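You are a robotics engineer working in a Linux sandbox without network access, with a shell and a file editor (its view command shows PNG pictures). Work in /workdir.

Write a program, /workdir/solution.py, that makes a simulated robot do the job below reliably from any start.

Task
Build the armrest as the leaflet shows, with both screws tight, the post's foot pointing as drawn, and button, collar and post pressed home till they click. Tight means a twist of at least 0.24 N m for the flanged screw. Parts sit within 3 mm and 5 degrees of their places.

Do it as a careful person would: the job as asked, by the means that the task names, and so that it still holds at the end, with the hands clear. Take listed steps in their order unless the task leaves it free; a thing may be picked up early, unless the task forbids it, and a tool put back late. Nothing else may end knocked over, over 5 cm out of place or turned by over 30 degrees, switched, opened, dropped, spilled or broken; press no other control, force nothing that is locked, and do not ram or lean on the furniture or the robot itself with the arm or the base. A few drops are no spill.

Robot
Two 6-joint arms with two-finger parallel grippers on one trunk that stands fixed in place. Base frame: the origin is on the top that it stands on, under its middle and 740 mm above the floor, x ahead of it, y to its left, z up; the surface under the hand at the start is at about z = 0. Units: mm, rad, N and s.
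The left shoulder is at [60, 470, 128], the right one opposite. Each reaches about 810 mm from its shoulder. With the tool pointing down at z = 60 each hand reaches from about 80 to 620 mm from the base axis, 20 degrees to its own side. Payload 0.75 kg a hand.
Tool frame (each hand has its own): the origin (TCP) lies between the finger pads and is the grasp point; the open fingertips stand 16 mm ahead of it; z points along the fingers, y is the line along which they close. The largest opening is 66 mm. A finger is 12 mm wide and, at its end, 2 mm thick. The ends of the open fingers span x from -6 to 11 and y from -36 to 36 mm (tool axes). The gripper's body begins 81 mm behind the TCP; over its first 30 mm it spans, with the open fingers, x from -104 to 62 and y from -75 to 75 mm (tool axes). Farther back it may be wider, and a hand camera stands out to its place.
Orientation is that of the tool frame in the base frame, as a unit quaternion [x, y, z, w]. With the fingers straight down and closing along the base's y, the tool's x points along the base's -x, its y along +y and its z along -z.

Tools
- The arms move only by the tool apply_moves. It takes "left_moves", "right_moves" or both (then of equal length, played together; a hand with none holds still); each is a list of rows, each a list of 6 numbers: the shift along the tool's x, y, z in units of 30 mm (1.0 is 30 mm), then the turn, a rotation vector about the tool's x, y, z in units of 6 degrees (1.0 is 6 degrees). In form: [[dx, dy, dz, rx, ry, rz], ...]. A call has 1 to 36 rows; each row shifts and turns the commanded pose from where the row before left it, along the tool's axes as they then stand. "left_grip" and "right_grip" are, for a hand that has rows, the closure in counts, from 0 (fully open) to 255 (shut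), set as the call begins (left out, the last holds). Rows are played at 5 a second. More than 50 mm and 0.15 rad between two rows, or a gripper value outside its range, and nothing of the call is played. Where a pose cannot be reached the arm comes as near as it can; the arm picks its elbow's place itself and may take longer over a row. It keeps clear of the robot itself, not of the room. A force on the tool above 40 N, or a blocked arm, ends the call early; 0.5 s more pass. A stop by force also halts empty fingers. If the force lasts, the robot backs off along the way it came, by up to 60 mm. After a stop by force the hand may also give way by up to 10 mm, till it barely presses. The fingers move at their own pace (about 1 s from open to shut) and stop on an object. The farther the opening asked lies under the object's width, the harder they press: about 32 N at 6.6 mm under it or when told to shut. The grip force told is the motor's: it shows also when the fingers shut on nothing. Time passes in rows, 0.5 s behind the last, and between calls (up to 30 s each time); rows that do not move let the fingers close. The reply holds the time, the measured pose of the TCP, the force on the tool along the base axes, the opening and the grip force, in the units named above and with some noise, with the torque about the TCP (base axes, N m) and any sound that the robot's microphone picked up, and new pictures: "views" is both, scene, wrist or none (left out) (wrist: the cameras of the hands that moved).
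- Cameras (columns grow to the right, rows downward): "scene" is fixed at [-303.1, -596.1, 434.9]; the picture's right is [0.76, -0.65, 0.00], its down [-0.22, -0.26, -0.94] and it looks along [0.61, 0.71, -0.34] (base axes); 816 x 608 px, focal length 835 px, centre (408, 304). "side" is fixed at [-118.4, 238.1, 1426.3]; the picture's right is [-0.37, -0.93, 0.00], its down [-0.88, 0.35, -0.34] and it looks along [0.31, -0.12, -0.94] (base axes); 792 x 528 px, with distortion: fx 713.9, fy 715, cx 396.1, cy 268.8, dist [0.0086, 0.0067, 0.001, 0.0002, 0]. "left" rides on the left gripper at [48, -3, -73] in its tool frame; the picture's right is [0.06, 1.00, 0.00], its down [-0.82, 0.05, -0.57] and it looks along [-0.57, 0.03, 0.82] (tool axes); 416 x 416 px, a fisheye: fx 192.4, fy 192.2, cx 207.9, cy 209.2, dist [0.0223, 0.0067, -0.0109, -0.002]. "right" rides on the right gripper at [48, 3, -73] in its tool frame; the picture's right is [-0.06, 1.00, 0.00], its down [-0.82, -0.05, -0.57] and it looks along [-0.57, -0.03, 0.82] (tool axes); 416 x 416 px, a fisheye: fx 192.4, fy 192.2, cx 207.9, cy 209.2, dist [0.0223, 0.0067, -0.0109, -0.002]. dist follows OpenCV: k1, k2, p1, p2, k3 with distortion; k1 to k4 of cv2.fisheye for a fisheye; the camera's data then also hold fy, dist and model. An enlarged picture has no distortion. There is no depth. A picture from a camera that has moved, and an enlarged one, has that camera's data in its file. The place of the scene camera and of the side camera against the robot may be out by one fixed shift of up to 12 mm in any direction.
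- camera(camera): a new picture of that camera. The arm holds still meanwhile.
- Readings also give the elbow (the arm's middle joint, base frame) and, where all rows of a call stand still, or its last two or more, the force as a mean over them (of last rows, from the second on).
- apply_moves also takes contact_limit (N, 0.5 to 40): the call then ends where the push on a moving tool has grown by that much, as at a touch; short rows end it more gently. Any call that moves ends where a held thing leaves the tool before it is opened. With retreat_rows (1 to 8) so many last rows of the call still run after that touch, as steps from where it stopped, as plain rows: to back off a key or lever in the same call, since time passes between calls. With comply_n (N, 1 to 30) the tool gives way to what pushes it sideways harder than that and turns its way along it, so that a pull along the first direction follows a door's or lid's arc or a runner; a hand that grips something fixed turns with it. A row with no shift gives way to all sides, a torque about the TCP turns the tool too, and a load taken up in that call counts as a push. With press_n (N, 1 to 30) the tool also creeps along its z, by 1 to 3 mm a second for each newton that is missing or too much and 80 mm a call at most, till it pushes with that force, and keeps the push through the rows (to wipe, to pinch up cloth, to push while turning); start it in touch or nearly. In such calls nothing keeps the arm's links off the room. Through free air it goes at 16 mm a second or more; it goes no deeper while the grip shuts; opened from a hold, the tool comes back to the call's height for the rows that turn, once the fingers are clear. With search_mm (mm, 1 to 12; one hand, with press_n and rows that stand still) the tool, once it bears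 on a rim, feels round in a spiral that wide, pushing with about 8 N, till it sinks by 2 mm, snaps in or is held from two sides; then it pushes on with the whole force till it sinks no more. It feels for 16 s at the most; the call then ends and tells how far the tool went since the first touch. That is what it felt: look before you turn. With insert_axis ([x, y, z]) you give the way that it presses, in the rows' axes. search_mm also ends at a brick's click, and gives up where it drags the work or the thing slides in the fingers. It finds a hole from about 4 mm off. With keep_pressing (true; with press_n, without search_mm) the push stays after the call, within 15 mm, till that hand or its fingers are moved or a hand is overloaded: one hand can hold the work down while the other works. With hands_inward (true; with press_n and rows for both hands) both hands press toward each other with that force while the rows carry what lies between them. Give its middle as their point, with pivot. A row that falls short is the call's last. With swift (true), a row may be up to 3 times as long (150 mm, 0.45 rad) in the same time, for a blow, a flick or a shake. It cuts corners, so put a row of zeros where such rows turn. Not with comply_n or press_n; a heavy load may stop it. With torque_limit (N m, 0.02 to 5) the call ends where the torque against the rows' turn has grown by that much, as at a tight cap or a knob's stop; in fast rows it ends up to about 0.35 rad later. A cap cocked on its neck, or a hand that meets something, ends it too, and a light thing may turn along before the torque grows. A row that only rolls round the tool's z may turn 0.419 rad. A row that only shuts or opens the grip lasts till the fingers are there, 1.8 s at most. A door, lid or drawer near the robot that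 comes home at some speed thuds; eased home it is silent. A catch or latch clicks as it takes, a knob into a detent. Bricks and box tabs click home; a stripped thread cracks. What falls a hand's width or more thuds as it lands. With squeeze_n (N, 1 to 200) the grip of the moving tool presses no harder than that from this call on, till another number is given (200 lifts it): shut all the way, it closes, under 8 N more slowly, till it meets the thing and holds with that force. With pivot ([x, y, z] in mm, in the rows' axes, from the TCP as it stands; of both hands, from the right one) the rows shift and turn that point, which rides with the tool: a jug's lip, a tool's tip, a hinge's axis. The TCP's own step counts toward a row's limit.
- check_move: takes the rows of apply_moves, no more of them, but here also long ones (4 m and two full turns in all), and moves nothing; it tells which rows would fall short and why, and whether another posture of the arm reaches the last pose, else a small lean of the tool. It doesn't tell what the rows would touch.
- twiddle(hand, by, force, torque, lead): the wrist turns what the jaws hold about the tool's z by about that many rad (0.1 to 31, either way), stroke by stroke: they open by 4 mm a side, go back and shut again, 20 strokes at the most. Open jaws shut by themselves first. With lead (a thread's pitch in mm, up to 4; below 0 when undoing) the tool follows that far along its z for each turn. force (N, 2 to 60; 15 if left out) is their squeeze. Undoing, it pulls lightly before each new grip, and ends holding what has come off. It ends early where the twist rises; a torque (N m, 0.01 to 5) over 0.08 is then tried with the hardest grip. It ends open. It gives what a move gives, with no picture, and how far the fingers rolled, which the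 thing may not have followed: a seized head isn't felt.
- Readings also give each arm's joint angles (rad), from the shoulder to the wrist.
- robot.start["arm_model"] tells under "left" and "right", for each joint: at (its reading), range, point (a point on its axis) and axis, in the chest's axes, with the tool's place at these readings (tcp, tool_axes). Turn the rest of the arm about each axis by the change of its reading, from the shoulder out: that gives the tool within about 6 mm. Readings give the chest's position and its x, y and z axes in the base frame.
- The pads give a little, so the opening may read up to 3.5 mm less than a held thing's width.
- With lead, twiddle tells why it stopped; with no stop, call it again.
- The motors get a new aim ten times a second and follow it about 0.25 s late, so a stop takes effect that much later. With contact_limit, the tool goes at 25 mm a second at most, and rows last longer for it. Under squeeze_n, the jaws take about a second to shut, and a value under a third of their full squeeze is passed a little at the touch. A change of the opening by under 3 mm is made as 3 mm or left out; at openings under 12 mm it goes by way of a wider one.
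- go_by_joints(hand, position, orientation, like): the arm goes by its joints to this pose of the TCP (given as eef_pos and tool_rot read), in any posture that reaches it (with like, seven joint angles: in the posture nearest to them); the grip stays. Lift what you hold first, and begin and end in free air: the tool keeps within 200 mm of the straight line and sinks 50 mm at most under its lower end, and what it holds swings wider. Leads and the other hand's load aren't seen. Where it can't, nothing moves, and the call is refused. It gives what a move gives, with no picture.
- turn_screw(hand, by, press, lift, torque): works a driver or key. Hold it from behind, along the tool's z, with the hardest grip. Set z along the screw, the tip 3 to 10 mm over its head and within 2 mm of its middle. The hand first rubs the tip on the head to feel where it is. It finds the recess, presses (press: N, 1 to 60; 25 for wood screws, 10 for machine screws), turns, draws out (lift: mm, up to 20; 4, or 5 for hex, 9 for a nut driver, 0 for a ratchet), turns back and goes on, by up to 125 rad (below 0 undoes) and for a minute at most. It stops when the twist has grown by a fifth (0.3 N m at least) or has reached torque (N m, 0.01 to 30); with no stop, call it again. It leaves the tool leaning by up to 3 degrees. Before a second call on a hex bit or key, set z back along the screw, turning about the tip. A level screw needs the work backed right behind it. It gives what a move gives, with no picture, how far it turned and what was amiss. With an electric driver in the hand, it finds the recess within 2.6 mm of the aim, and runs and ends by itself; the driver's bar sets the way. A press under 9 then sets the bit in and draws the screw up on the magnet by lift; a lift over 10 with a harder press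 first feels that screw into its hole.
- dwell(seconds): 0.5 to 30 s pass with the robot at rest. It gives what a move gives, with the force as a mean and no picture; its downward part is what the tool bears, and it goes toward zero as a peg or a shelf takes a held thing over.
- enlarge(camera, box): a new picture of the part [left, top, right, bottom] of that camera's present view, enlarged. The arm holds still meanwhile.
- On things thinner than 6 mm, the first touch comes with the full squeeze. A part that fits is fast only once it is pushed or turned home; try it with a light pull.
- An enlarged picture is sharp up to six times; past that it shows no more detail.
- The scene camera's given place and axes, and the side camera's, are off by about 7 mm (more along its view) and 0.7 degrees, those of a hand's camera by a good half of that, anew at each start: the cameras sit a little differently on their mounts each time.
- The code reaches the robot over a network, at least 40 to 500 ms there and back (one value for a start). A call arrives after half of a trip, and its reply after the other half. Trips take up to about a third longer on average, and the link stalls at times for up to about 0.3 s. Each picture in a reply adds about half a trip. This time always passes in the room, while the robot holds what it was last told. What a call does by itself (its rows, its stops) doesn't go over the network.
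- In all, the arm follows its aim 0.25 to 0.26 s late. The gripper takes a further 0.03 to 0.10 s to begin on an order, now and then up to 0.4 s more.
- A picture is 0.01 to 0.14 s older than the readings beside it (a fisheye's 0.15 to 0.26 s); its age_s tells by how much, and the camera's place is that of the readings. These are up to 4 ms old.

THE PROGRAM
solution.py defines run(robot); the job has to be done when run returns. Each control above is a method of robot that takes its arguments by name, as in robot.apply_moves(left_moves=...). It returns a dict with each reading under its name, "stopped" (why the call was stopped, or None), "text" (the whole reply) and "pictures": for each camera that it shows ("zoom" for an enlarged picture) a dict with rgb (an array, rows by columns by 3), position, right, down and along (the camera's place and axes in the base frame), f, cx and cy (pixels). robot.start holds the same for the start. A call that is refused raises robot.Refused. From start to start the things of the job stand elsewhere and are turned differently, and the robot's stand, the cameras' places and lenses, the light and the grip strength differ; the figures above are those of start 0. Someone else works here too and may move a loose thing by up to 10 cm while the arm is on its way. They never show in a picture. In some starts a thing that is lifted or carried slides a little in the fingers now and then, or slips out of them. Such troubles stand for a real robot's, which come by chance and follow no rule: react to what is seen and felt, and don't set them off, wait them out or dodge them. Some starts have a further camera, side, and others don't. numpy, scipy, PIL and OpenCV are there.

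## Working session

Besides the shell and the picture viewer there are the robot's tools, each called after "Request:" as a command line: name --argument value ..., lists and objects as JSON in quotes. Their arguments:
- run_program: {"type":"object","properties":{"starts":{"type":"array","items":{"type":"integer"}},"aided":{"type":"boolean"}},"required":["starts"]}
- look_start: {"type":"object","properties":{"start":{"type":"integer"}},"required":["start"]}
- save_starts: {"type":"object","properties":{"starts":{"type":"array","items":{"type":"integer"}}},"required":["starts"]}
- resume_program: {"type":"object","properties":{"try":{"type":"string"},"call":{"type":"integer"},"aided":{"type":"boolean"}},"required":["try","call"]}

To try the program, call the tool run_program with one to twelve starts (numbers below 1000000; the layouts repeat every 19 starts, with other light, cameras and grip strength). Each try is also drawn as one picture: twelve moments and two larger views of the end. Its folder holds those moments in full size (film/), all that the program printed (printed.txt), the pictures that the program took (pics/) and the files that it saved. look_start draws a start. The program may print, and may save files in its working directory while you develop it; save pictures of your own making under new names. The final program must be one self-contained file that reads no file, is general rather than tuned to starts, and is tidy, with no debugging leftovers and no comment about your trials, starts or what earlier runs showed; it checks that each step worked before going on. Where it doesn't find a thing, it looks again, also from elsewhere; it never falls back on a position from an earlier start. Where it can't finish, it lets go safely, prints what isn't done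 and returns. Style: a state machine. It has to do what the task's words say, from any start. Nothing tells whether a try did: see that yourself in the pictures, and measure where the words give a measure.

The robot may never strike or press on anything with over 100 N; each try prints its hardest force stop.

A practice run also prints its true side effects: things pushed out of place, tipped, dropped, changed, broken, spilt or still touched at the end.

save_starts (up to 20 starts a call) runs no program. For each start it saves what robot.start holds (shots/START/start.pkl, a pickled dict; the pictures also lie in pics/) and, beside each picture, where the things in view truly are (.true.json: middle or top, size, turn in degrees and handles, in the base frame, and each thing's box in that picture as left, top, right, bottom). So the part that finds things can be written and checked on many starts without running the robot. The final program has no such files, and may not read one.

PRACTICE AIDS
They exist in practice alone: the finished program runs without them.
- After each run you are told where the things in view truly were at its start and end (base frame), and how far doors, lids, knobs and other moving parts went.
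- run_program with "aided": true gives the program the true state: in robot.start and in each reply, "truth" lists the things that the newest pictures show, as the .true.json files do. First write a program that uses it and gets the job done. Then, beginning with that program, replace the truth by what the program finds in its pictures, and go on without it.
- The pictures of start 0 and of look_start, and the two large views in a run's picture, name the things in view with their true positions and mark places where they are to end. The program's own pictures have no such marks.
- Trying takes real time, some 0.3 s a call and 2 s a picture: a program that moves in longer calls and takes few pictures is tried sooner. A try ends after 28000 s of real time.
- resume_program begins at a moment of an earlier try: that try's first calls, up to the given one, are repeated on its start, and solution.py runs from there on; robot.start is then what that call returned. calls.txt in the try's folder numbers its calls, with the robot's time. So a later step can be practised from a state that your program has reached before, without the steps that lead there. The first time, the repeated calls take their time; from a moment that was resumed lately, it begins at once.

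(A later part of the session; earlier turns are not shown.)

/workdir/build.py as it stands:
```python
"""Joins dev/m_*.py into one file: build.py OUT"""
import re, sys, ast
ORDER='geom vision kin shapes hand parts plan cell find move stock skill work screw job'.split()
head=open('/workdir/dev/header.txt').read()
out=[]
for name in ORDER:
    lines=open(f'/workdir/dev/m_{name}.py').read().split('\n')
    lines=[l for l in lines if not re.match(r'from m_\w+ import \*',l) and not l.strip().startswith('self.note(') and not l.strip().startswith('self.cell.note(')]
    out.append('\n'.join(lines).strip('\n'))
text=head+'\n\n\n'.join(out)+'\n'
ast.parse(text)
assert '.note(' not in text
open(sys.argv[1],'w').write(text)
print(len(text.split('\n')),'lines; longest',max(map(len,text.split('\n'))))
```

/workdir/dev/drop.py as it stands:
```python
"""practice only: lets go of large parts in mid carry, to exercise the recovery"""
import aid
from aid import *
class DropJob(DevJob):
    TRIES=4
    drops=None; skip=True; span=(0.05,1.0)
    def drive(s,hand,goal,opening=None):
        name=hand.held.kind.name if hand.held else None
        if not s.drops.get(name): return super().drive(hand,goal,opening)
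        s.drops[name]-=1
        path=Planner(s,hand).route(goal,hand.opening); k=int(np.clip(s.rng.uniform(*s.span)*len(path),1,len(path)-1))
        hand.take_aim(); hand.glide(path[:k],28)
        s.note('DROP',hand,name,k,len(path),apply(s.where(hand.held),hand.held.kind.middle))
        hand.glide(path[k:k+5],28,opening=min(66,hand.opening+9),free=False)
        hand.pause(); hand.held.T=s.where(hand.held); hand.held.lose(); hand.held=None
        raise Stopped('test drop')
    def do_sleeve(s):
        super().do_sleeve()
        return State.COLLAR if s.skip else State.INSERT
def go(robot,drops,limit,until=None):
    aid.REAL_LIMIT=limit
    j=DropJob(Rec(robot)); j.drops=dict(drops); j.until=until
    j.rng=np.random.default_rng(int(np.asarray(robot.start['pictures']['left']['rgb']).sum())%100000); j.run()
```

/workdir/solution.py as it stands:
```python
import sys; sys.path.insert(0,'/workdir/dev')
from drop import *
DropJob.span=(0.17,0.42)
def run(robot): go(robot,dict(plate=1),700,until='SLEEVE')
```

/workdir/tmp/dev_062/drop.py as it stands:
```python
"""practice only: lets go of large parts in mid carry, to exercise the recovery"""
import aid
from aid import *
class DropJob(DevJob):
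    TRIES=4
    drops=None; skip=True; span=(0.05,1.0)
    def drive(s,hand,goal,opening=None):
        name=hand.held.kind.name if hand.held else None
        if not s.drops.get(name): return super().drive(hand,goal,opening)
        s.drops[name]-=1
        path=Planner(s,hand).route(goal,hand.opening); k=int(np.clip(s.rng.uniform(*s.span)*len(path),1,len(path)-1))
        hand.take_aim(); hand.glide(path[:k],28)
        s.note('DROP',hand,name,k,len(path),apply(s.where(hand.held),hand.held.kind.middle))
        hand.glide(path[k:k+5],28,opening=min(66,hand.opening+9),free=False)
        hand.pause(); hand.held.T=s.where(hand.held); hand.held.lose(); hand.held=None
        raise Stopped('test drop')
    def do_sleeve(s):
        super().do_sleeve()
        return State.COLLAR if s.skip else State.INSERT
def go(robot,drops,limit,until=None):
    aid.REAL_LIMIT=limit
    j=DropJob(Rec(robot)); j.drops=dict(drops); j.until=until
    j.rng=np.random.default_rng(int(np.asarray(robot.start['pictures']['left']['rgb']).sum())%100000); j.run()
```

Request:
run_program --starts '[2,8,13,6]' --aided true

```text
start 2: the program ran to its end; ended at 203 s after 136 calls; force stops 0; side effects: none; picture: runs/063_start2/film.png
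truly, at the start (base frame, mm): backing plate middle [385.0, 190.0, 24.0], turned 0.0 degrees; arm sleeve middle [447.0, 333.0, 50.0], turned 39.0 degrees; button spring middle [217.0, -179.0, 13.0], turned -179.0 degrees; flanged screw middle [517.0, 106.0, 9.0], turned 122.0 degrees; flanged screw middle [246.0, -75.0, 9.0], turned 45.0 degrees; height button middle [283.0, -167.0, 11.0], turned -50.0 degrees; guide collar middle [174.0, -11.0, 9.0], turned -44.0 degrees; arm post middle [496.0, -161.0, 30.0], turned 0.0 degrees; arm pad middle [395.0, -15.0, 31.0], turned -90.0 degrees; cross screwdriver middle [360.0, -314.0, 15.0], turned 15.0 degrees; leaflet middle [679.0, 25.0, 133.0], turned -90.0 degrees
truly, at the end (base frame, mm): backing plate middle [395.0, -15.0, 40.0], turned 90.0 degrees; arm sleeve middle [447.0, 333.0, 50.0], turned 39.0 degrees; button spring middle [217.0, -179.0, 13.0], turned -179.0 degrees; flanged screw middle [517.0, 106.0, 9.0], turned 122.0 degrees; flanged screw middle [246.0, -75.0, 9.0], turned 45.0 degrees; height button middle [283.0, -167.0, 11.0], turned -50.0 degrees; guide collar middle [174.0, -11.0, 9.0], turned -44.0 degrees; arm post middle [496.0, -161.0, 30.0], turned 0.0 degrees; arm pad middle [395.0, -15.0, 31.0], turned -90.0 degrees; cross screwdriver middle [360.0, -314.0, 15.0], turned 15.0 degrees; leaflet middle [679.0, 25.0, 133.0], turned -90.0 degrees
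laying the plate over the studs: test drop
The armrest is built.

start 8: the program ran to its end; ended at 190 s after 129 calls; force stops 0; side effects: none; picture: runs/063_start8/film.png
truly, at the start (base frame, mm): backing plate middle [385.0, 190.0, 24.0], turned 0.0 degrees; arm sleeve middle [450.0, 358.0, 50.0], turned 84.0 degrees; button spring middle [281.0, 97.0, 13.0], turned -64.0 degrees; flanged screw middle [315.0, -45.0, 9.0], turned 142.0 degrees; flanged screw middle [279.0, 260.0, 9.0], turned -27.0 degrees; height button middle [316.0, 4.0, 11.0], turned -121.0 degrees; guide collar middle [143.0, 41.0, 9.0], turned -53.0 degrees; arm post middle [270.0, -148.0, 22.0], turned 93.0 degrees; arm pad middle [395.0, -15.0, 31.0], turned -90.0 degrees; cross screwdriver middle [379.0, -345.0, 15.0], turned -36.0 degrees; leaflet middle [647.0, 126.0, 133.0], turned -86.0 degrees
truly, at the end (base frame, mm): backing plate middle [395.0, -14.0, 40.0], turned 90.0 degrees; arm sleeve middle [450.0, 358.0, 50.0], turned 84.0 degrees; button spring middle [281.0, 97.0, 13.0], turned -64.0 degrees; flanged screw middle [315.0, -45.0, 9.0], turned 142.0 degrees; flanged screw middle [279.0, 260.0, 9.0], turned -27.0 degrees; height button middle [316.0, 4.0, 11.0], turned -121.0 degrees; guide collar middle [143.0, 41.0, 9.0], turned -53.0 degrees; arm post middle [270.0, -148.0, 22.0], turned 93.0 degrees; arm pad middle [395.0, -15.0, 31.0], turned -90.0 degrees; cross screwdriver middle [379.0, -345.0, 15.0], turned -36.0 degrees; leaflet middle [647.0, 126.0, 133.0], turned -86.0 degrees
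laying the plate over the studs: test drop
The armrest is built.

start 13: the program ran to its end; ended at 412 s after 275 calls; force stops 0; side effects: none; picture: runs/063_start13/film.png
truly, at the start (base frame, mm): backing plate middle [385.0, 190.0, 24.0], turned 0.0 degrees; arm sleeve middle [280.0, 327.0, 50.0], turned -25.0 degrees; button spring middle [196.0, -232.0, 13.0], turned -23.0 degrees; flanged screw middle [198.0, -82.0, 9.0], turned 35.0 degrees; flanged screw middle [526.0, 23.0, 9.0], turned 92.0 degrees; height button middle [376.0, -209.0, 11.0], turned -43.0 degrees; guide collar middle [494.0, -100.0, 9.0], turned 158.0 degrees; arm post middle [501.0, -211.0, 31.0], turned -62.0 degrees; arm pad middle [395.0, -15.0, 31.0], turned -90.0 degrees; cross screwdriver middle [284.0, -300.0, 15.0], turned 7.0 degrees; leaflet middle [679.0, 25.0, 133.0], turned -90.0 degrees
truly, at the end (base frame, mm): backing plate middle [395.0, -14.0, 40.0], turned -90.0 degrees; arm sleeve middle [280.0, 327.0, 50.0], turned -25.0 degrees; button spring middle [196.0, -232.0, 13.0], turned -23.0 degrees; flanged screw middle [198.0, -82.0, 9.0], turned 35.0 degrees; flanged screw middle [526.0, 23.0, 9.0], turned 92.0 degrees; height button middle [376.0, -209.0, 11.0], turned -43.0 degrees; guide collar middle [494.0, -100.0, 9.0], turned 158.0 degrees; arm post middle [501.0, -211.0, 31.0], turned -62.0 degrees; arm pad middle [395.0, -15.0, 31.0], turned -90.0 degrees; leaflet middle [679.0, 25.0, 133.0], turned -90.0 degrees; cross screwdriver middle [284.0, -300.0, 15.0], turned 7.0 degrees
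laying the plate over the studs: test drop
laying the plate over the studs: the left hand was stopped: stopped in row 6 (left hand): the held thing left the tool; the commanded pose is now the measured one
laying the plate over the studs: the left hand was stopped: stopped in row 5 (left hand): the held thing left the tool; the commanded pose is now the measured one
freeing the left hand: the left hand was stopped: out of reach
The armrest is built.

start 6: the program ran to its end; ended at 246 s after 171 calls; force stops 0; side effects: none; picture: runs/063_start6/film.png
truly, at the start (base frame, mm): backing plate middle [385.0, 190.0, 24.0], turned 0.0 degrees; arm sleeve middle [466.0, 344.0, 50.0], turned 16.0 degrees; button spring middle [536.0, -183.0, 13.0], turned -151.0 degrees; flanged screw middle [260.0, -254.0, 9.0], turned 17.0 degrees; flanged screw middle [308.0, -79.0, 6.0], turned -98.0 degrees; height button middle [253.0, -135.0, 11.0], turned -132.0 degrees; guide collar middle [523.0, -29.0, 9.0], turned -34.0 degrees; arm post middle [450.0, -253.0, 41.0], turned -139.0 degrees; arm pad middle [395.0, -15.0, 31.0], turned -90.0 degrees; cross screwdriver middle [375.0, -325.0, 15.0], turned -1.0 degrees; leaflet middle [679.0, 25.0, 133.0], turned -90.0 degrees
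truly, at the end (base frame, mm): backing plate middle [395.0, -14.0, 40.0], turned 90.0 degrees; arm sleeve middle [466.0, 344.0, 50.0], turned 16.0 degrees; button spring middle [536.0, -183.0, 13.0], turned -151.0 degrees; flanged screw middle [260.0, -254.0, 9.0], turned 17.0 degrees; flanged screw middle [308.0, -79.0, 6.0], turned -98.0 degrees; height button middle [253.0, -135.0, 11.0], turned -132.0 degrees; guide collar middle [523.0, -29.0, 9.0], turned -34.0 degrees; arm post middle [450.0, -253.0, 41.0], turned -139.0 degrees; arm pad middle [395.0, -15.0, 31.0], turned -90.0 degrees; cross screwdriver middle [375.0, -325.0, 15.0], turned -1.0 degrees; leaflet middle [679.0, 25.0, 133.0], turned -90.0 degrees
laying the plate over the studs: test drop
laying the plate over the studs: the left hand was stopped: out of reach
The armrest is built.
```

```bash
cd /workdir/runs; for s in 2 13 6; do echo == $s; sed -n '/DROP/,$p' 063_start$s/log.txt | grep -v "^checkpoint\|examine\| refit\|at grasp" | cut -c1-190 | head -48; done
```

```text
== 2
79 136s DROP l plate 5 26 [384.7 175.0 94.2]
81 TROUBLE PLATE m_hand.Stopped: test drop ['step', 'do_plate', 'mount', 'set_in', 'travel', 'drive']
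88 147s jig r 0.93 681 [0.19 -0.03 -0.15 -0.09 -0.11 -0.03]
95 156s jig l 0.88 1165 [0.14 0.32 -0.20 0.02 -0.05 0.07]
99 160s jig l 0.88 1423 [0.08 -0.25 0.40 -0.13 -0.12 0.03]
99 160s large  plate sh 0.99 n 617 sc 1.83 moved  p [384.5 174.9 23.3] tilt 0 ERR [-0.63 -0.19 -0.67] yaw -3 tilt 0 z 22.0 #15
99 160s pick l plate 48 10.00 3.75 62
103 167s jig l 0.92 369 [0.18 -0.33 0.41 -0.08 -0.20 0.09]
103 167s inspect l plate sh 0.97 n 604 sc 1.89 moved [0.17 0.08 0.05 -0.02 -0.02 -0.04] p [384.7 175.0 24.0] tilt 0 ERR [-0.46 -0.11 0.05] yaw -3 tilt 0 z 22.0 #16
107 174s closed l 47.20 26.90 48
108 176s leave l 9.95 2.24 56
114 181s jig l 0.89 1503 [0.13 0.11 0.14 -0.18 0.07 0.00]
114 181s hold l plate sh 0.97 n 355 sc 0.00 moved [0.01 -0.09 -0.13 0.05 -0.18 0.08] p [392.6 -22.1 77.3] tilt 0 ERR [-0.34 -0.17 0.28] yaw 90 tilt 0 z 75.0 #18
121 188s hold l plate sh 0.95 n 389 sc 0.00 moved [-0.01 -0.10 0.13 -0.04 0.09 -0.04] p [393.1 -22.6 68.0] tilt 2 ERR [0.14 0.33 -0.02] yaw 90 tilt 2 z 63.0 #20
131 198s lowered l -0.60 [-7.5 8.6 -0.2] [-0.5 0.2 -7.6]
136 202s jig l 0.88 1201 [0.05 0.12 0.01 0.12 0.09 -0.08]
136 202s confirm l plate sh 1.00 n 496 sc 0.00 moved [-0.01 -0.03 0.07 0.06 0.10 -0.19] p [391.9 -21.3 40.2] tilt 0 ERR [-0.07 -0.42 0.16] yaw 90 tilt 0 z 38.0 #21
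136 202s state  SLEEVE
== 13
81 129s DROP l plate 10 29 [394.6 148.3 93.1]
83 TROUBLE PLATE m_hand.Stopped: test drop ['step', 'do_plate', 'mount', 'set_in', 'travel', 'drive']
90 140s jig r 0.91 744 [-0.05 -0.03 -0.41 -0.09 -0.02 -0.03]
97 148s jig l 0.81 1519 [-0.46 -0.26 0.22 -0.02 -0.05 -0.02]
101 152s jig l 0.82 1382 [0.43 -0.26 0.36 0.08 -0.15 -0.03]
101 152s large  plate sh 0.94 n 578 sc 1.85 moved  p [396.8 156.2 9.6] tilt 3 ERR [0.40 0.12 0.59] yaw 0 tilt 17 z 0.0 #15
101 152s pick l plate 48 0.00 69.16 62
105 157s jig l 0.85 362 [0.73 -0.11 0.25 0.16 0.07 0.13]
105 157s propped  plate sh 0.97 n 415 sc 1.92 moved [0.2 -0.7 -5.2 -16.1 0.1 0.0] p [397.0 155.6 8.6] tilt 16 ERR [0.60 -0.54 -0.43] yaw 0 tilt 17 z 0.0 #16
105 157s inspect l plate sh 0.97 n 415 sc 1.92 moved [0.2 -0.7 -5.2 -16.1 0.1 0.0] p [397.0 155.6 8.6] tilt 16 ERR [0.60 -0.54 -0.43] yaw 0 tilt 17 z 0.0 #17
105 157s pick l plate 47.54 2.06 31.67 62
109 177s jig l 0.96 298 [0.77 -0.27 1.00 -0.07 -0.26 0.14]
109 177s inspect l plate sh 0.98 n 346 sc 1.94 moved [-0.24 -0.12 -0.83 -1.39 -0.36 -0.08] p [396.8 155.4 7.7] tilt 17 ERR [0.36 -0.66 -1.27] yaw 0 tilt 17 z 0.0 #18
113 184s closed l 46.00 32.80 47.54
  [114 apply_moves] stopped in row 6 (left hand): the held thing left the tool; the commanded pose is now the measured one None
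114 TROUBLE PLATE m_hand.Stopped: the left hand was stopped: stopped in row 6 (left hand): the held thing left the tool; the commanded pose is now the measured one ['step', 'do_plate', 'moun
123 196s jig r 0.91 711 [0.03 0.11 0.08 -0.08 -0.12 -0.01]
130 204s jig l 0.78 1276 [-0.09 -0.43 0.12 -0.03 -0.03 0.02]
134 209s jig l 0.79 1274 [0.21 -0.39 0.54 -0.00 -0.13 -0.10]
134 209s large  plate sh 0.95 n 685 sc 1.86 moved  p [393.8 156.3 10.8] tilt 1 ERR [-0.66 0.15 1.80] yaw 0 tilt 16 z 0.0 #20
134 209s pick l plate 48 0.00 60.29 55
138 214s jig l 0.90 436 [1.41 0.57 0.08 0.10 -0.05 0.13]
138 214s inspect l plate sh 0.93 n 310 sc 1.81 moved [-0.3 0.6 -5.2 -5.8 -0.3 -0.0] p [393.5 156.9 8.6] tilt 6 ERR [-0.92 0.76 -0.35] yaw 0 tilt 16 z 0.0 #21
138 214s pick l plate 48 5.78 72.44 62
142 222s jig l 0.93 328 [0.50 -0.32 0.36 0.00 -0.27 0.13]
142 222s inspect l plate sh 0.94 n 325 sc 1.89 moved [0.3 -0.2 0.4 -5.6 0.8 -0.3] p [393.8 156.7 9.0] tilt 11 ERR [-0.65 0.57 0.04] yaw 0 tilt 16 z 0.0 #22
142 222s pick l plate 48 11.41 78.95 62
146 226s jig l 0.90 462 [0.48 0.02 0.51 -0.07 -0.01 0.08]
146 226s inspect l plate sh 0.98 n 350 sc 1.94 moved [0.3 -0.2 -0.3 -4.0 0.1 -0.0] p [394.0 156.5 8.7] tilt 15 ERR [-0.39 0.35 -0.29] yaw 0 tilt 16 z 0.0 #23
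146 226s pick l plate 47.54 1.53 33.17 62
150 244s jig l 0.86 313 [-0.34 -0.06 -0.66 0.27 0.22 0.05]
150 244s propped  plate sh 0.93 n 359 sc 1.87 moved [0.24 -0.49 -0.02 -1.69 -0.81 0.49] p [394.3 156.0 8.7] tilt 17 ERR [-0.15 -0.15 -0.31] yaw 0 tilt 16 z 0.0 #24
150 244s inspect l plate sh 0.93 n 359 sc 1.87 moved [0.24 -0.49 -0.02 -1.69 -0.81 0.49] p [394.3 156.0 8.7] tilt 17 ERR [-0.15 -0.15 -0.31] yaw 0 tilt 16 z 0.0 #25
154 251s closed l 45.80 32.80 47.54
  [155 apply_moves] stopped in row 5 (left hand): the held thing left the tool; the commanded pose is now the measured one None
155 TROUBLE PLATE m_hand.Stopped: the left hand was stopped: stopped in row 5 (left hand): the held thing left the tool; the commanded pose is now the measured one ['step', 'do_plate', 'moun
161 257s jig l 0.79 336 [0.96 0.13 0.74 -0.20 -0.06 -0.03]
161 257s hold l plate sh 0.58 n 90 sc 0.00 moved [-1.0 5.1 -20.4 2.3 -13.8 -3.6] p [395.9 160.4 27.7] tilt 20 ERR [1.5 9.3 3.7] yaw 0 tilt 94 z 0.0 #26
162 261s put l plate [7.5 -2.7 36.0] [-6.5 5.3 19.2]
173 279s jig r 0.92 746 [-0.12 0.22 -0.20 -0.12 -0.11 -0.01]
175 279s pick l plate 48 25.13 4.41 62
180 287s jig l 0.88 1336 [0.75 -0.16 0.84 -0.14 -0.23 0.15]
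180 287s propped  plate sh 0.57 n 243 sc 1.08 moved [-7.1 15.2 -5.5 -44.2 1.7 -1.7] p [394.3 168.4 39.2] tilt 63 ERR [-5.1 8.3 26.2] yaw 0 tilt 151 z 0.0 #28
180 287s inspect l plate sh 0.40 n 266 sc 0.83 moved [1.0 6.8 -4.0 -0.4 -0.5 0.4] p [402.4 160.0 40.7] tilt 20 ERR [3.0 -0.1 27.7] yaw 0 tilt 151 z 0.0 #29
184 293s jig l 0.86 1472 [-0.78 -0.79 0.07 0.02 -0.04 -0.11]
188 297s jig l 0.87 1450 [0.07 -0.26 0.28 0.04 -0.08 0.00]
188 297s large  plate sh 0.94 n 750 sc 1.85 moved  p [399.6 160.7 13.0] tilt 31 ERR [0.14 0.61 -0.02] yaw 0 tilt 151 z 0.0 #30
188 297s pick l plate 44.90 5.37 40.67 59
== 6
77 126s DROP l plate 11 29 [389.6 123.9 93.8]
79 TROUBLE PLATE m_hand.Stopped: test drop ['step', 'do_plate', 'mount', 'set_in', 'travel', 'drive']
86 136s jig r 0.92 719 [0.07 0.32 0.26 -0.01 -0.14 -0.07]
93 144s jig l 0.79 1344 [0.09 0.09 -0.19 0.03 0.01 -0.03]
97 149s jig l 0.83 1373 [-0.03 -0.21 0.44 -0.07 -0.08 -0.01]
97 149s large  plate sh 0.97 n 603 sc 1.88 moved  p [398.7 139.7 8.9] tilt 7 ERR [0.27 0.49 -0.08] yaw 0 tilt 16 z 0.0 #15
97 149s pick l plate 48 7.05 70.46 62
101 156s jig l 0.93 328 [0.43 -0.15 -0.10 0.07 -0.04 0.10]
101 156s inspect l plate sh 0.96 n 334 sc 1.91 moved [-0.1 0.3 0.3 -6.7 0.2 -0.3] p [398.6 140.0 9.2] tilt 14 ERR [0.15 0.77 0.17] yaw 0 tilt 16 z 0.0 #16
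101 156s pick l plate 48 13.76 78.83 55
105 159s jig l 0.89 510 [-0.44 0.26 -0.03 -0.03 0.20 -0.06]
105 159s inspect l plate sh 0.98 n 372 sc 1.93 moved [0.1 -0.9 -1.9 -2.2 -1.0 0.4] p [398.7 139.1 7.2] tilt 16 ERR [0.28 -0.11 -1.75] yaw 0 tilt 16 z 0.0 #17
105 159s pick l plate 47.54 1.89 33.07 62
109 167s jig l 0.95 296 [0.30 0.27 0.14 0.08 0.05 0.02]
109 167s inspect l plate sh 0.96 n 358 sc 1.91 moved [-0.08 0.06 -0.82 -0.98 -0.79 0.10] p [398.6 139.2 6.4] tilt 17 ERR [0.2 -0.0 -2.6] yaw 0 tilt 16 z 0.0 #18
121 181s closed l 45.80 32.10 47.54
126 187s jig l 0.86 541 [-0.11 -0.25 0.78 -0.12 -0.29 0.02]
126 187s hold l plate sh 0.96 n 263 sc 0.00 moved [-0.40 0.01 1.43 0.10 -0.08 -0.44] p [154.8 165.3 37.8] tilt 14 ERR [-0.43 -0.38 -0.18] yaw -1 tilt 14 z 30.0 #19
128 191s put l plate [2.4 -3.1 8.6] [-3.8 1.8 26.2]
130 TROUBLE PLATE m_hand.Stopped: the left hand was stopped: out of reach ['step', 'do_plate', 'mount', 'set_in', 'fetch', 'rearrange', 'shift', 'put', 'release', 'pause', 'traced', 'send']
138 204s jig r 0.92 718 [-0.14 0.19 -0.20 -0.04 -0.14 0.05]
140 204s pick l plate 48 17.73 4.31 62
145 213s jig l 0.89 282 [-0.79 0.00 -0.08 0.19 -0.38 -0.06]
145 213s propped  plate sh 0.97 n 301 sc 1.90 moved [1.1 3.1 -12.9 14.8 1.5 4.8] p [158.4 164.8 2.6] tilt 0 ERR [0.17 0.10 0.62] yaw 5 tilt 0 z 0.0 #21
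145 213s inspect l plate sh 0.97 n 301 sc 1.90 moved [1.1 3.1 -12.9 14.8 1.5 4.8] p [158.4 164.8 2.6] tilt 0 ERR [0.17 0.10 0.62] yaw 5 tilt 0 z 0.0 #22
145 213s pick l plate 48 10.11 40.10 62
149 222s jig l 0.00 0 [0.00 0.00 0.00 0.00 0.00 0.00]
149 222s inspect l plate sh 0.98 n 582 sc 1.92 moved [-0.72 -0.05 -0.10 0.36 0.05 -0.15] p [157.7 164.7 2.5] tilt 0 ERR [-0.55 0.05 0.52] yaw 5 tilt 0 z 0.0 #23
153 229s closed l 47.40 32.00 48
154 231s leave l 9.94 16.06 56
160 236s jig l 0.87 1621 [0.12 -0.13 0.20 -0.00 0.09 -0.01]
160 236s hold l plate sh 0.96 n 355 sc 0.00 moved [0.07 0.23 0.10 0.05 -0.17 -0.08] p [389.9 -22.2 78.2] tilt 1 ERR [0.44 0.62 0.23] yaw 89 tilt 1 z 75.0 #25
164 239s hold l plate sh 0.96 n 376 sc 0.00 moved [0.01 -0.08 -0.12 -0.02 0.05 -0.02] p [390.1 -25.0 57.3] tilt 0 ERR [-0.39 -0.12 0.33] yaw 90 tilt 0 z 55.0 #27
166 242s lowered l -1.60 [0.90 -1.20 1.60] [-0.5 0.3 -8.6]
171 246s jig l 0.87 1174 [-0.01 -0.18 -0.17 -0.03 0.02 -0.03]
171 246s confirm l plate sh 1.00 n 501 sc 0.00 moved [-0.58 0.66 -0.03 -0.28 0.06 0.03] p [390.0 -23.1 40.1] tilt 0 ERR [-0.49 -0.28 0.11] yaw 90 tilt 0 z 38.0 #28
171 246s state  SLEEVE
```

```bash
cd /workdir; cat dev/m_move.py dev/m_cell.py; cat dev/m_work.py
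```

```text
from m_find import *


# ---------------------------------------------------------------------------
# Going places and looking
# ---------------------------------------------------------------------------
class Mover(Cell):
    PARKED = {"left": pose((340, 380, 250), about(EZ, -20) @ DOWN), "right": pose((300, -430, 250), about(EZ, 20) @ DOWN)}

    def park(self, hand):
        if apart(hand.T, self.PARKED[hand.side])[0] > 40:
            self.drive(hand, hand.joints_for(self.PARKED[hand.side], Planner.POSTURE))

    def drive(self, hand, goal, opening=None):
        path = Planner(self, hand).route(goal, max(hand.opening, opening or 0))
        if path is None:
            raise Trouble(f"no free way for the {hand.side} hand")
        hand.take_aim()
        hand.glide(path, 28 if hand.held else 42, opening=opening)

    def travel(self, hand, goal, opening=None):
        self.park(self.other(hand))
        self.drive(hand, goal, opening)

    def retreat(self, hand):
        """Lifts the hand, and what it holds, out of whatever it stands in."""
        planner = Planner(self, hand)
        for _ in range(7):
            if planner.margin(hand.q, hand.balls(hand.opening), planner.room) > 9:
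                return
            path = None
            if hand.q[4] > 0.25:
                path = None if hand.held else hand.line(hand.T @ pose(-25 * EZ))
                path = path or hand.line(shifted(hand.T, 25 * EZ))
            hand.glide(path or [hand.sunk(-25, TIP)], 7, free=False)

    def look(self, hand, *spots):
        """A wide picture and close ones of (point, radius); the jig in them corrects the hand."""
        hand.pause()
        feet = [(*arm.chain.shoulder[:2], z, radius) for arm in self.hands for z, radius in ((10, 115), (100, 75))]
        hand.picture().mask_balls(np.r_[limb_balls(self.other(hand)), feet])
        for point, radius in spots:
            hand.picture(point, radius)
        return self.sight_jig(hand)

    def glance(self, point, far, turn, slant=14, hands=None):
        """Looks at a point with the nearest hand that can; tells which one did."""
        for hand in hands or sorted(self.hands, key=lambda hand: np.linalg.norm(point - hand.chain.shoulder)):
            q = Planner(self, hand).vantage(point, far, turn if hand.side == "right" else -turn, slant)
            if q is not None:
                self.travel(hand, q, Hand.OPEN)
                self.look(hand, (point, 45) if far < 220 else (apply(self.jig, (-20, 0, 10)), 170))
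                return hand
        return None

    def sight(self, view, skip=None):
        """The picture sorted by colour, with all known things in it accounted for."""
        sight = Sight(view)
        sight.explain(self.jig_shape, self.jig, self.jig_spots)
        for thing in self.things:
            if thing.T is not None and thing is not skip:
                sight.explain(thing.kind.shape, self.where(thing))
        sight.sort((50, -500), self.jig[:2, 3] + (140 if self.leaflet.T is None else 330, 560))
        return sight

    def match(self, hand, thing, centre, prior):
        """Fits a thing to the hand's closest pictures."""
        views = sorted(hand.views, key=lambda view: view.f)[-1 - (thing.kind.radius > 40):]
        return best_fit(views, thing.kind.in_hand if thing is hand.held else thing.kind.shape, centre, prior, self.screens(thing))

    def refit(self, hand, thing, slack=1.5):
        """Measures a part of the armrest in the hand's present pictures, if they show enough of it."""
        fit = self.match(hand, thing, thing.T, spread((slack, slack, 0.1), (0.05, 0.05, slack / 3)))
        self.note("refit", hand, thing, fit)
        if fit.share > 0.5 and fit.count > 40:
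            thing.T = fit.T
        return thing.T is fit.T
from m_plan import *


# ---------------------------------------------------------------------------
# The bench: the jig, the things on it and both hands
# ---------------------------------------------------------------------------
class Cell:
    def __init__(self, robot):
        self.robot = robot
        self.clock, self.deadline = 0.0, 2800.0     # seconds
        self.lens = {side: View(robot.start["pictures"][side]) for side in ("left", "right")}
        self.hands = [Hand(self, side) for side in ("left", "right")]
        self.jig_shape, self.jig_spots, self.wall_shape = jig_shape(), jig_spots_shape(), wall_shape()
        self.jig = None
        self.pad, self.leaflet = Thing(PAD, fixed=True), Thing(LEAFLET, fixed=True)
        self.plate, self.driver, self.sleeve, self.post = Thing(PLATE), Thing(DRIVER), Thing(SLEEVE), Thing(POST)
        self.screws = [Thing(SCREW), Thing(SCREW)]
        self.spring, self.button, self.collar = Thing(SPRING), Thing(BUTTON), Thing(COLLAR)
        self.things = [Thing(STAND, np.eye(4), fixed=True), self.pad, self.leaflet, self.plate, self.driver, self.sleeve,
                       self.post, *self.screws, self.spring, self.button, self.collar]
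        self.heard = []
        self.attempt = None     # the stance of the latest try at taking something
        self.home = None        # where the screwdriver lay when it was first taken

    def call(self, control, **arguments):
        if self.clock > self.deadline:
            raise Overdue
        try:
            reply = getattr(self.robot, control)(**arguments)
        except self.robot.Refused as refusal:
            raise Trouble(f"{control} was refused: {refusal}") from refusal
        self.clock = reply.get("time_s", self.clock + 1)
        if "left_eef_pos" in reply:
            for hand in self.hands:
                hand.read(reply)
        if "heard" in reply:
            self.heard.append(str(reply["heard"]))
        return reply

    def other(self, hand):
        return self.hands[1 - self.hands.index(hand)]

    def where(self, thing):
        for hand in self.hands:
            if hand.held is thing:
                return hand.T @ hand.hold
        return thing.T

    def screens(self, skip=None):
        """What may hide an edge."""
        found = [(t.kind.shape, self.where(t), 1.0) for t in self.things if t is not skip and t.T is not None]
        return found if skip is self.jig_shape else found + [(self.jig_shape, self.jig, -0.6)]

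    def fit_jig(self, hand, doubt):
        """The jig as the hand's present pictures show it, and what they alone tell of its pose."""
        prior, others, start = np.linalg.inv(4 * doubt), self.screens(self.jig_shape), self.jig
        views = sorted(hand.views, key=lambda view: view.f)
        if math.degrees(math.sqrt(np.trace(doubt[3:, 3:]))) < 0.9:
            start = fit_shape(views[:1], self.jig_shape, start, prior, others, (3, 2), self.jig).T
        else:
            start = search_shape(views[0], self.jig_shape, start, 36, others, turns=range(-8, 9, 2))[1]
            fits = []
            for tip in ((0, 0), (2.5, 0), (-2.5, 0), (0, 2.5), (0, -2.5)):
                tipped = nudged(start, np.r_[0, 0, 0, np.radians(tip), 0])
                fits.append(fit_shape(views[:1], self.jig_shape, tipped, prior, others, (5, 4, 3, 2), self.jig))
            start = max(fits, key=lambda fit: fit.share - 0.3 * fit.rms).T
        fit = fit_shape(views, self.jig_shape, start, prior, others, (4, 2.5, 2), self.jig)
        return fit, np.linalg.inv(fit.cov) - prior + spread(100, 30)

    def sight_jig(self, hand):
        """Corrects the hand's calibration by the jig, if its present pictures show enough of it. Tells whether they did."""
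        T = hand.T
        lever, doubt = carried(self.jig[:3, 3] - T[:3, 3]), hand.calibration.doubt(hand.q)
        fit, information = self.fit_jig(hand, lever @ doubt @ lever.T)
        self.note("jig", hand, fit.share, fit.count, gap(fit.T, self.jig) * (1, 1, 1, 57, 57, 57))
        if fit.share < 0.62 and fit.count > 60:
            wider = self.fit_jig(hand, lever @ (doubt + np.linalg.inv(spread(5, 1.2))) @ lever.T)
            self.note("jig wider", hand, wider[0].share, wider[0].count, gap(wider[0].T, self.jig) * (1, 1, 1, 57, 57, 57))
            if wider[0].share > fit.share + 0.15 and wider[0].count > 300:
                fit, information = wider
        if fit.share < 0.55 or fit.count < (80 if hand.calibration.sightings else 400):
            return False
        error = np.linalg.solve(information, np.linalg.inv(fit.cov) @ gap(fit.T, self.jig))
        error = np.where(np.abs(error) < 2 * np.abs(gap(fit.T, self.jig)) + 1e-3, error, gap(fit.T, self.jig))
        back = np.linalg.inv(lever)
        hand.calibration.learn(hand.q, self.jig @ inv(nudged(self.jig, error)) @ T, 2 * back @ np.linalg.inv(information) @ back.T)
        hand.refresh()
        return True
from m_skill import *


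# ---------------------------------------------------------------------------
# Fitting: setting a part into its place and pressing it home
# ---------------------------------------------------------------------------
class Seat:
    """Where a part goes, in the frame of the thing that takes it.

    Its underside meets that thing at height `mouth`, with `play` mm and `twist` degrees to spare, and
    is let go `short` of its place. `spots` (x, radius) are what to look at in lining it up.
    `landing` is the way to a flat beside a shallow mouth, on which the part can feel the mouth's height.
    A part that looks more than `slack` too high is not in."""

    def __init__(self, base, T, mouth, play, spots, twist=1.5, short=0.0, entry=8.0, landing=None, slack=3.0, snaps=False):
        self.base, self.local, self.play, self.spots = base, T, play, spots
        self.twist, self.short, self.landing, self.slack, self.snaps = twist, short, landing, slack, snaps
        self.turns = itertools.cycle((20, 75, -30))     # of a hand that has another look at it
        self.depth = mouth - T[2, 3]
        self.entry = min(self.depth - short, entry)     # how far the part is lowered to see whether it goes in

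    @property
    def T(self):
        return self.base.T @ self.local

    def at(self, height):
        """The part's pose with its underside at this height over the mouth."""
        return self.T @ pose((self.depth + height) * EZ)


class Fitter(Handler):
    LOOSE, SEATED = 44.4, 38.4      # heights of a screw's tip on the thread's start and when it is home

    def __init__(self, robot):
        super().__init__(robot)
        across, holes = about(EZ, -90), ((STUD, 34), (-STUD, 34))
        self.seats = {
            self.plate: Seat(self.pad, pose(PAD_TOP * EZ, across), STUD_TOP, 0.6, holes, twist=0.4, short=5.0),
            self.sleeve: Seat(self.pad, pose((PAD_TOP + 4) * EZ, across), STUD_TOP, 0.6, holes, twist=0.4),
            **{screw: Seat(self.pad, pose((0, y, self.LOOSE)), STUD_TOP, 0.6, ((0, 20),), short=1.5, landing=-12 * EX, slack=5)
               for screw, y in zip(self.screws, (-STUD, STUD))},
            self.spring: Seat(self.sleeve, pose((BOSS, 0, 9)), BOSS_TOP, 0.7, ((0, 26),), short=4.5, entry=10, slack=8),
            self.button: Seat(self.sleeve, pose((BOSS, 0, 17.3)), BOSS_TOP, 0.6, ((0, 30),), slack=8, snaps=True),
            self.collar: Seat(self.sleeve, pose((0, 0, 88.5)), TOWER_TOP, 0.7, ((0, 52),), slack=8, snaps=True),
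            self.post: Seat(self.collar, pose((0, 0, -80)), 17, 1.0, ((0, 52),), slack=8, snaps=True)}

    @contextlib.contextmanager
    def foreseen(self, thing):
        """The bench as it will be at this part's turn: earlier parts in their seats, later ones cleared away."""
        now, parts = {part: part.T for part in self.seats}, list(self.seats)
        for part in parts:
            if part is not thing:
                part.T = self.seats[part].T if parts.index(part) < parts.index(thing) else None
        try:
            yield
        finally:
            for part, T in now.items():
                part.T = T

    def keep_in_reach(self, thing):
        """Moves a part that could no longer be taken once the sleeve's tower stands beside it."""
        for _ in range(4):
            with self.foreseen(thing):
                offers, tower = self.offers(self.leaves(thing)), Thing(SLEEVE, self.sleeve.T)
                if thing.T is None or self.best_take(thing, thing.T, offers) or self.plan_shift(thing, thing.T, offers):
                    return
            self.rearrange(thing, offers, tower)

    def leaves(self, thing):
        """For each hand and grasp, the stance in which it leaves the thing in its seat."""
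        seat = self.seats[thing]
        places = thing.kind.alike(seat.at(seat.short - seat.depth))
        return {hand: Planner(self, hand, thing).stances(places, lift=seat.depth - seat.short + 28, plays=self.SNUG)
                for hand in self.hands}

    @staticmethod
    def offers(leaves):
        return {hand: {grasp: 1.5 * stance.cost for grasp, stance in found.items()} for hand, found in leaves.items()}

    def mount(self, thing):
        """Brings a part into its seat. One that is down but has not clicked is pressed on from above."""
        seat = self.seats[thing]
        if not thing.fixed and self.near_seat(thing):
            self.recheck(thing, seat)
        if not thing.fixed:
            self.set_in(thing, seat)
        if seat.snaps and not self.clicked():
            try:
                self.press_down(thing)
            finally:
                thing.fixed = self.clicked()
        if not thing.fixed:
            raise Trouble(f"the {thing.kind.name} did not click home")

    def near_seat(self, thing):
        spot = thing.last if thing.T is None else thing.middle
        return spot is not None and math.dist(spot, apply(self.seats[thing].T, thing.kind.middle)) < 70

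    def recheck(self, thing, seat):
        """Looks from a new side whether a part that was let go or lost near its seat is in it after all."""
        known, guess = thing.T, seat.T
        thing.T = guess
        hands = self.hands if apply(inv(self.pad.T), thing.middle)[1] > 20 else self.hands[::-1]
        with contextlib.suppress(Trouble):
            hand = self.glance(thing.middle, 150 + thing.kind.radius / 2, next(seat.turns), 24, hands)
            if hand:
                self.confirm(hand, thing, seat)
        if thing.T is None or thing.T is guess:
            thing.T = known

    def set_in(self, thing, seat):
        """Fetches a part, sets it into its seat and sees that it is there."""
        leaves = self.leaves(thing)
        hand = self.fetch(thing, self.offers(leaves))
        leave = leaves[hand][hand.source.grasp]
        self.note("leave", hand, angle(leave.T[:3, 2], -EZ), leave.cost, leave.opening)
        self.heard.clear()
        self.travel(hand, leave.lifted)
        try:
            self.enter(hand, seat)
            self.slide(hand, seat)
            if seat.snaps:
                self.press(hand, hand.hold[:3, 3], 34, seat.T[2, 3] - 5)
        finally:
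            thing.fixed = seat.snaps and self.clicked()
        self.release(hand, leave.opening)
        self.confirm(hand, thing, seat)

    def study(self, hand, seat, wide=False):
        """Sees the held part and its seat in the same pictures. A part that has slid or swung too low is lifted clear."""
        if not self.still_holds(hand):
            raise Trouble("the part slipped out of the fingers")
        above = (self.where(hand.held)[2, 3] - seat.at(0)[2, 3]) / 2
        spots = [(apply(seat.at(above + min(hand.held.kind.middle[2], 10)), (x, 0, 0)), radius + above) for x, radius in seat.spots]
        if wide:
            self.look(hand, (seat.at(0)[:3, 3], 120), *spots)
        else:
            hand.pause()
            for spot in spots:
                hand.picture(*spot)
        self.refit(hand, seat.base)
        if not self.measure_hold(hand):
            raise Trouble(f"the {hand.held.kind.name} does not sit in the fingers as it should")
        if wide and self.held_reversed(hand):
            raise Trouble(f"the {hand.held.kind.name} is the wrong way round in the fingers")
        T = self.tool_for(hand, seat.at(seat.short - seat.depth))
        if Planner(self, hand).room.clearance(placed_balls(T, hand_balls(round(hand.opening)))) < -2:
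            raise Trouble(f"the {hand.held.kind.name} has shifted too far in the fingers")
        sunk = seat.at(0)[2, 3] + 8 * wide - hand.held.kind.lowest(self.where(hand.held))
        if sunk > 0:
            hand.rise(apply(hand.T, TIP)[2] + sunk + 2, TIP)
        return self.tool_for(hand, seat.at(0)), hand.hold[:3, 3]

    def enter(self, hand, seat):
        """Lines the held part up and lowers it into the mouth of its seat."""
        T, point = self.study(hand, seat, wide=True)
        hand.move(hand.over(T, point, 6), 6)
        hand.settle(T, point, 2, 2, height=6, within=3, tries=3)
        T, point = self.study(hand, seat)
        mouth = seat.at(0)[2, 3]
        if seat.landing is not None:
            hand.move(hand.over(shifted(T, seat.landing), point, 5), 6)
            hand.lower(mouth - 6, point)
            self.feel_depth(hand, mouth)
            hand.rise(mouth + 4, point)
            T, point = self.tool_for(hand, seat.at(0)), hand.hold[:3, 3]
            hand.move(hand.over(T, point, 5), 6)
        for attempt in range(7):
            aside = about(EZ, 120 * attempt) @ EX * (attempt > 2)
            hand.settle(shifted(T, aside), point, seat.play, (1.2, 1.2, seat.twist), height=5, within=2.5)
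            left = hand.lower(mouth - seat.entry, point)
            self.note("lowered", hand, left, hand.force, apply(hand.T, point) - seat.at(0)[:3, 3])
            if left > seat.entry / 3 and math.dist(apply(hand.T, point)[:2], apply(T, point)[:2] + aside[:2]) < 1.35:
                hand.rub(point, 1.5)
                left = hand.lower(mouth - seat.entry, point)
                self.note("rubbed", hand, left, hand.force, apply(hand.T, point) - seat.at(0)[:3, 3])
            if left <= seat.entry / 3:
                return
            if not hand.felt:
                self.feel_depth(hand, mouth - 0.4)
            hand.rise(mouth + 3, hand.hold[:3, 3])
            T, point = self.study(hand, seat)
        raise Trouble(f"the {hand.held.kind.name} does not go in")

    def feel_depth(self, hand, height, most=4.0):
        """A touch at a known height tells how far along the camera's line of sight the held part is."""
        place = hand.T @ hand.hold
        sight = unit(place[:3, 3] - (hand.T @ hand.mount)[:3, 3])
        self.note("felt", hand, height - place[2, 3], hand.force)
        hand.hold = inv(hand.T) @ shifted(place, sight * np.clip(height - place[2, 3], -most, most) / min(sight[2], -0.5))
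        hand.felt = True

    def slide(self, hand, seat):
        """Takes the held part straight down till it is at its seat or meets resistance."""
        start = hand.T
        left = (start @ hand.hold)[2, 3] - seat.T[2, 3] - seat.short
        for travel in np.linspace(0, left, math.ceil(max(left - 1, 0) / 14) + 1)[1:]:
            if hand.force[2] < 12 and not (seat.snaps and self.clicked()):
                hand.move(shifted(start, -travel * EZ), 4, free=False)
                self.note("slid", hand, (hand.T @ hand.hold)[2, 3] - seat.T[2, 3], hand.force)

    def press(self, hand, point, most, floor):
        """Pushes a point of the tool down, harder and harder, till it clicks or the point passes the floor."""
        for force in np.minimum(np.arange(10, most + 20, 4), most):
            if not self.clicked() and apply(hand.T, point)[2] > floor:
                hand.push(point, force)
                self.note("pushed", hand, force, apply(hand.T, point), hand.force, hand.opening)
        hand.relax()

    def press_down(self, thing):
        """Presses on a part with both fingertips."""
        stance = self.best_take(thing, thing.T, {hand: dict.fromkeys(thing.kind.pushes, 0) for hand in self.hands}, plays=(0,))
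        if stance is None:
            raise Trouble(f"no hand can press on the {thing.kind.name}")
        hand, top = stance.hand, apply(stance.T, TIP)
        self.travel(hand, stance.backed, stance.opening)
        self.look(hand, (top, 45))
        self.refit(hand, thing)
        T = thing.kind.nearest(thing.T, stance.place) @ stance.grasp.tool
        hand.move(hand.over(T, TIP, 8), 6)
        hand.settle(T, TIP, 1, 2, height=6, within=3)
        hand.lower(top[2] - 9, TIP)
        self.press(hand, TIP, 33, top[2] - 10)
        hand.back_off(Stance.BACK)

    def clicked(self):
        return any(word in sound for sound in self.heard for word in ("snap", "click"))

    def dull(self, view, thing):
        """Whether a steel part fails to stand out against the dark sleeve, whose holes have much its outline."""
        if thing.kind.gleams is None:
            return False
        red = view.smooth[..., 0]
        light = sample(np.ascontiguousarray(red), view.project(apply(thing.T, thing.kind.gleams))[None])
        self.note("gleam", None, np.percentile(light, 70) / np.percentile(red, 40))
        return np.percentile(light, 70) < 1.5 * np.percentile(red, 40)

    def askew(self, hand, thing, seat):
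        """The best fit of a part that leans in the mouth of its seat, or has come down beside it."""
        middle, starts = thing.middle, [shifted(thing.T, 5 * EZ)]
        prior = spread(2.5, (9, 9, 2), offset=middle - thing.T[:3, 3])
        if thing.kind is SCREW:
            starts = [pose(middle, about(about(EZ, way) @ EX, 28)) @ pose(-middle) @ thing.T for way in range(0, 360, 45)]
        elif not seat.snaps and thing.kind.levels:
            starts, prior = [shifted(thing.T, seat.depth * EZ)], spread((8, 8, 4), (3, 3, 6))
        return max((self.match(hand, thing, start, prior) for start in starts), key=lambda fit: fit.share)

    def confirm(self, hand, thing, seat):
        """Sees, with the fingers off it, that a part is down in its seat."""
        kind = thing.kind
        thing.T = goal = kind.nearest(seat.T, thing.T)
        self.look(hand, (thing.middle, kind.radius + 14))
        if not thing.fixed:
            prior = spread((1.5, 1.5, 3), (2.5, 2.5, 1.5))
            fits = [self.match(hand, thing, shifted(goal, height * EZ), prior) for height in (0, 5, 11)]
            fit = max(fits, key=lambda fit: fit.share - 0.01 * abs(fit.p[2] - goal[2, 3]))
            self.note("confirm", hand, thing, fit)
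            if (seat.snaps or fit.share < 0.65) and not kind.ragged:
                other = self.askew(hand, thing, seat)
                self.note("askew", hand, thing, other)
                fit = other if other.share > fit.share + (0.05 if seat.snaps else 0.15) else fit
            if fit.share < 0.65 and not seat.snaps:
                fit = self.propped([self.sight(view, thing) for view in hand.views], thing, fit)
            thing.T, off = fit.T, fit.p - goal[:3, 3]
            if fit.share < 0.5 or self.dull(hand.views[-1], thing):
                thing.lose()
                raise Trouble(f"the {kind.name} is not in its place")
            if off[2] > seat.slack or math.hypot(*off[:2]) > 6 or angle(fit.T[:3, 2], goal[:3, 2]) > 8:
                raise Trouble(f"the {kind.name} is not down in its place")
            if self.turned_round(hand, thing, 8):
                raise Trouble(f"the {kind.name} is the wrong way round")
        thing.T, thing.fixed = goal, True
        self.refit(hand, thing)
```

```bash
cd /workdir; python build.py tmp/b.py && python tmp/lint.py tmp/b.py; wc -l tmp/b.py; awk 'length>140' tmp/b.py | head; cp -r dev tmp/dev_064; python build.py solution.py; cp solution.py tmp/cand_064.py; head -40 solution.py; grep -n "note(" solution.py | head -3
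```

```text
3115 lines; longest 139
default never overridden edge_steps count 345
default never overridden scatter count 438
over 140: 0 over 120: 74
3114 tmp/b.py
3115 lines; longest 139
"""Builds the armrest of the leaflet with a two-armed robot.

Things are found by colour and measured by fitting their edges in the hand cameras' pictures. The wooden
jig serves as the reference that corrects each arm's readings. `Job`, at the end, is the state machine.
"""
import collections
import contextlib
import copy
import enum
import functools
import itertools
import math

import cv2
import numpy as np
from scipy import ndimage, optimize
from scipy.spatial.transform import Rotation

# ---------------------------------------------------------------------------
# Poses: 4 x 4 matrices, millimetres
# ---------------------------------------------------------------------------
EX, EY, EZ = np.eye(3)
DOWN = np.diag([-1.0, 1.0, -1.0])


def vec(*values):
    return np.array(values, float)


def unit(v):
    v = np.asarray(v, float)
    return v / (np.linalg.norm(v, axis=-1, keepdims=True) + 1e-12)


def rot(rotvec):
    return cv2.Rodrigues(np.asarray(rotvec, float))[0]


def rotvec(R):
    return Rotation.from_matrix(R).as_rotvec()
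```

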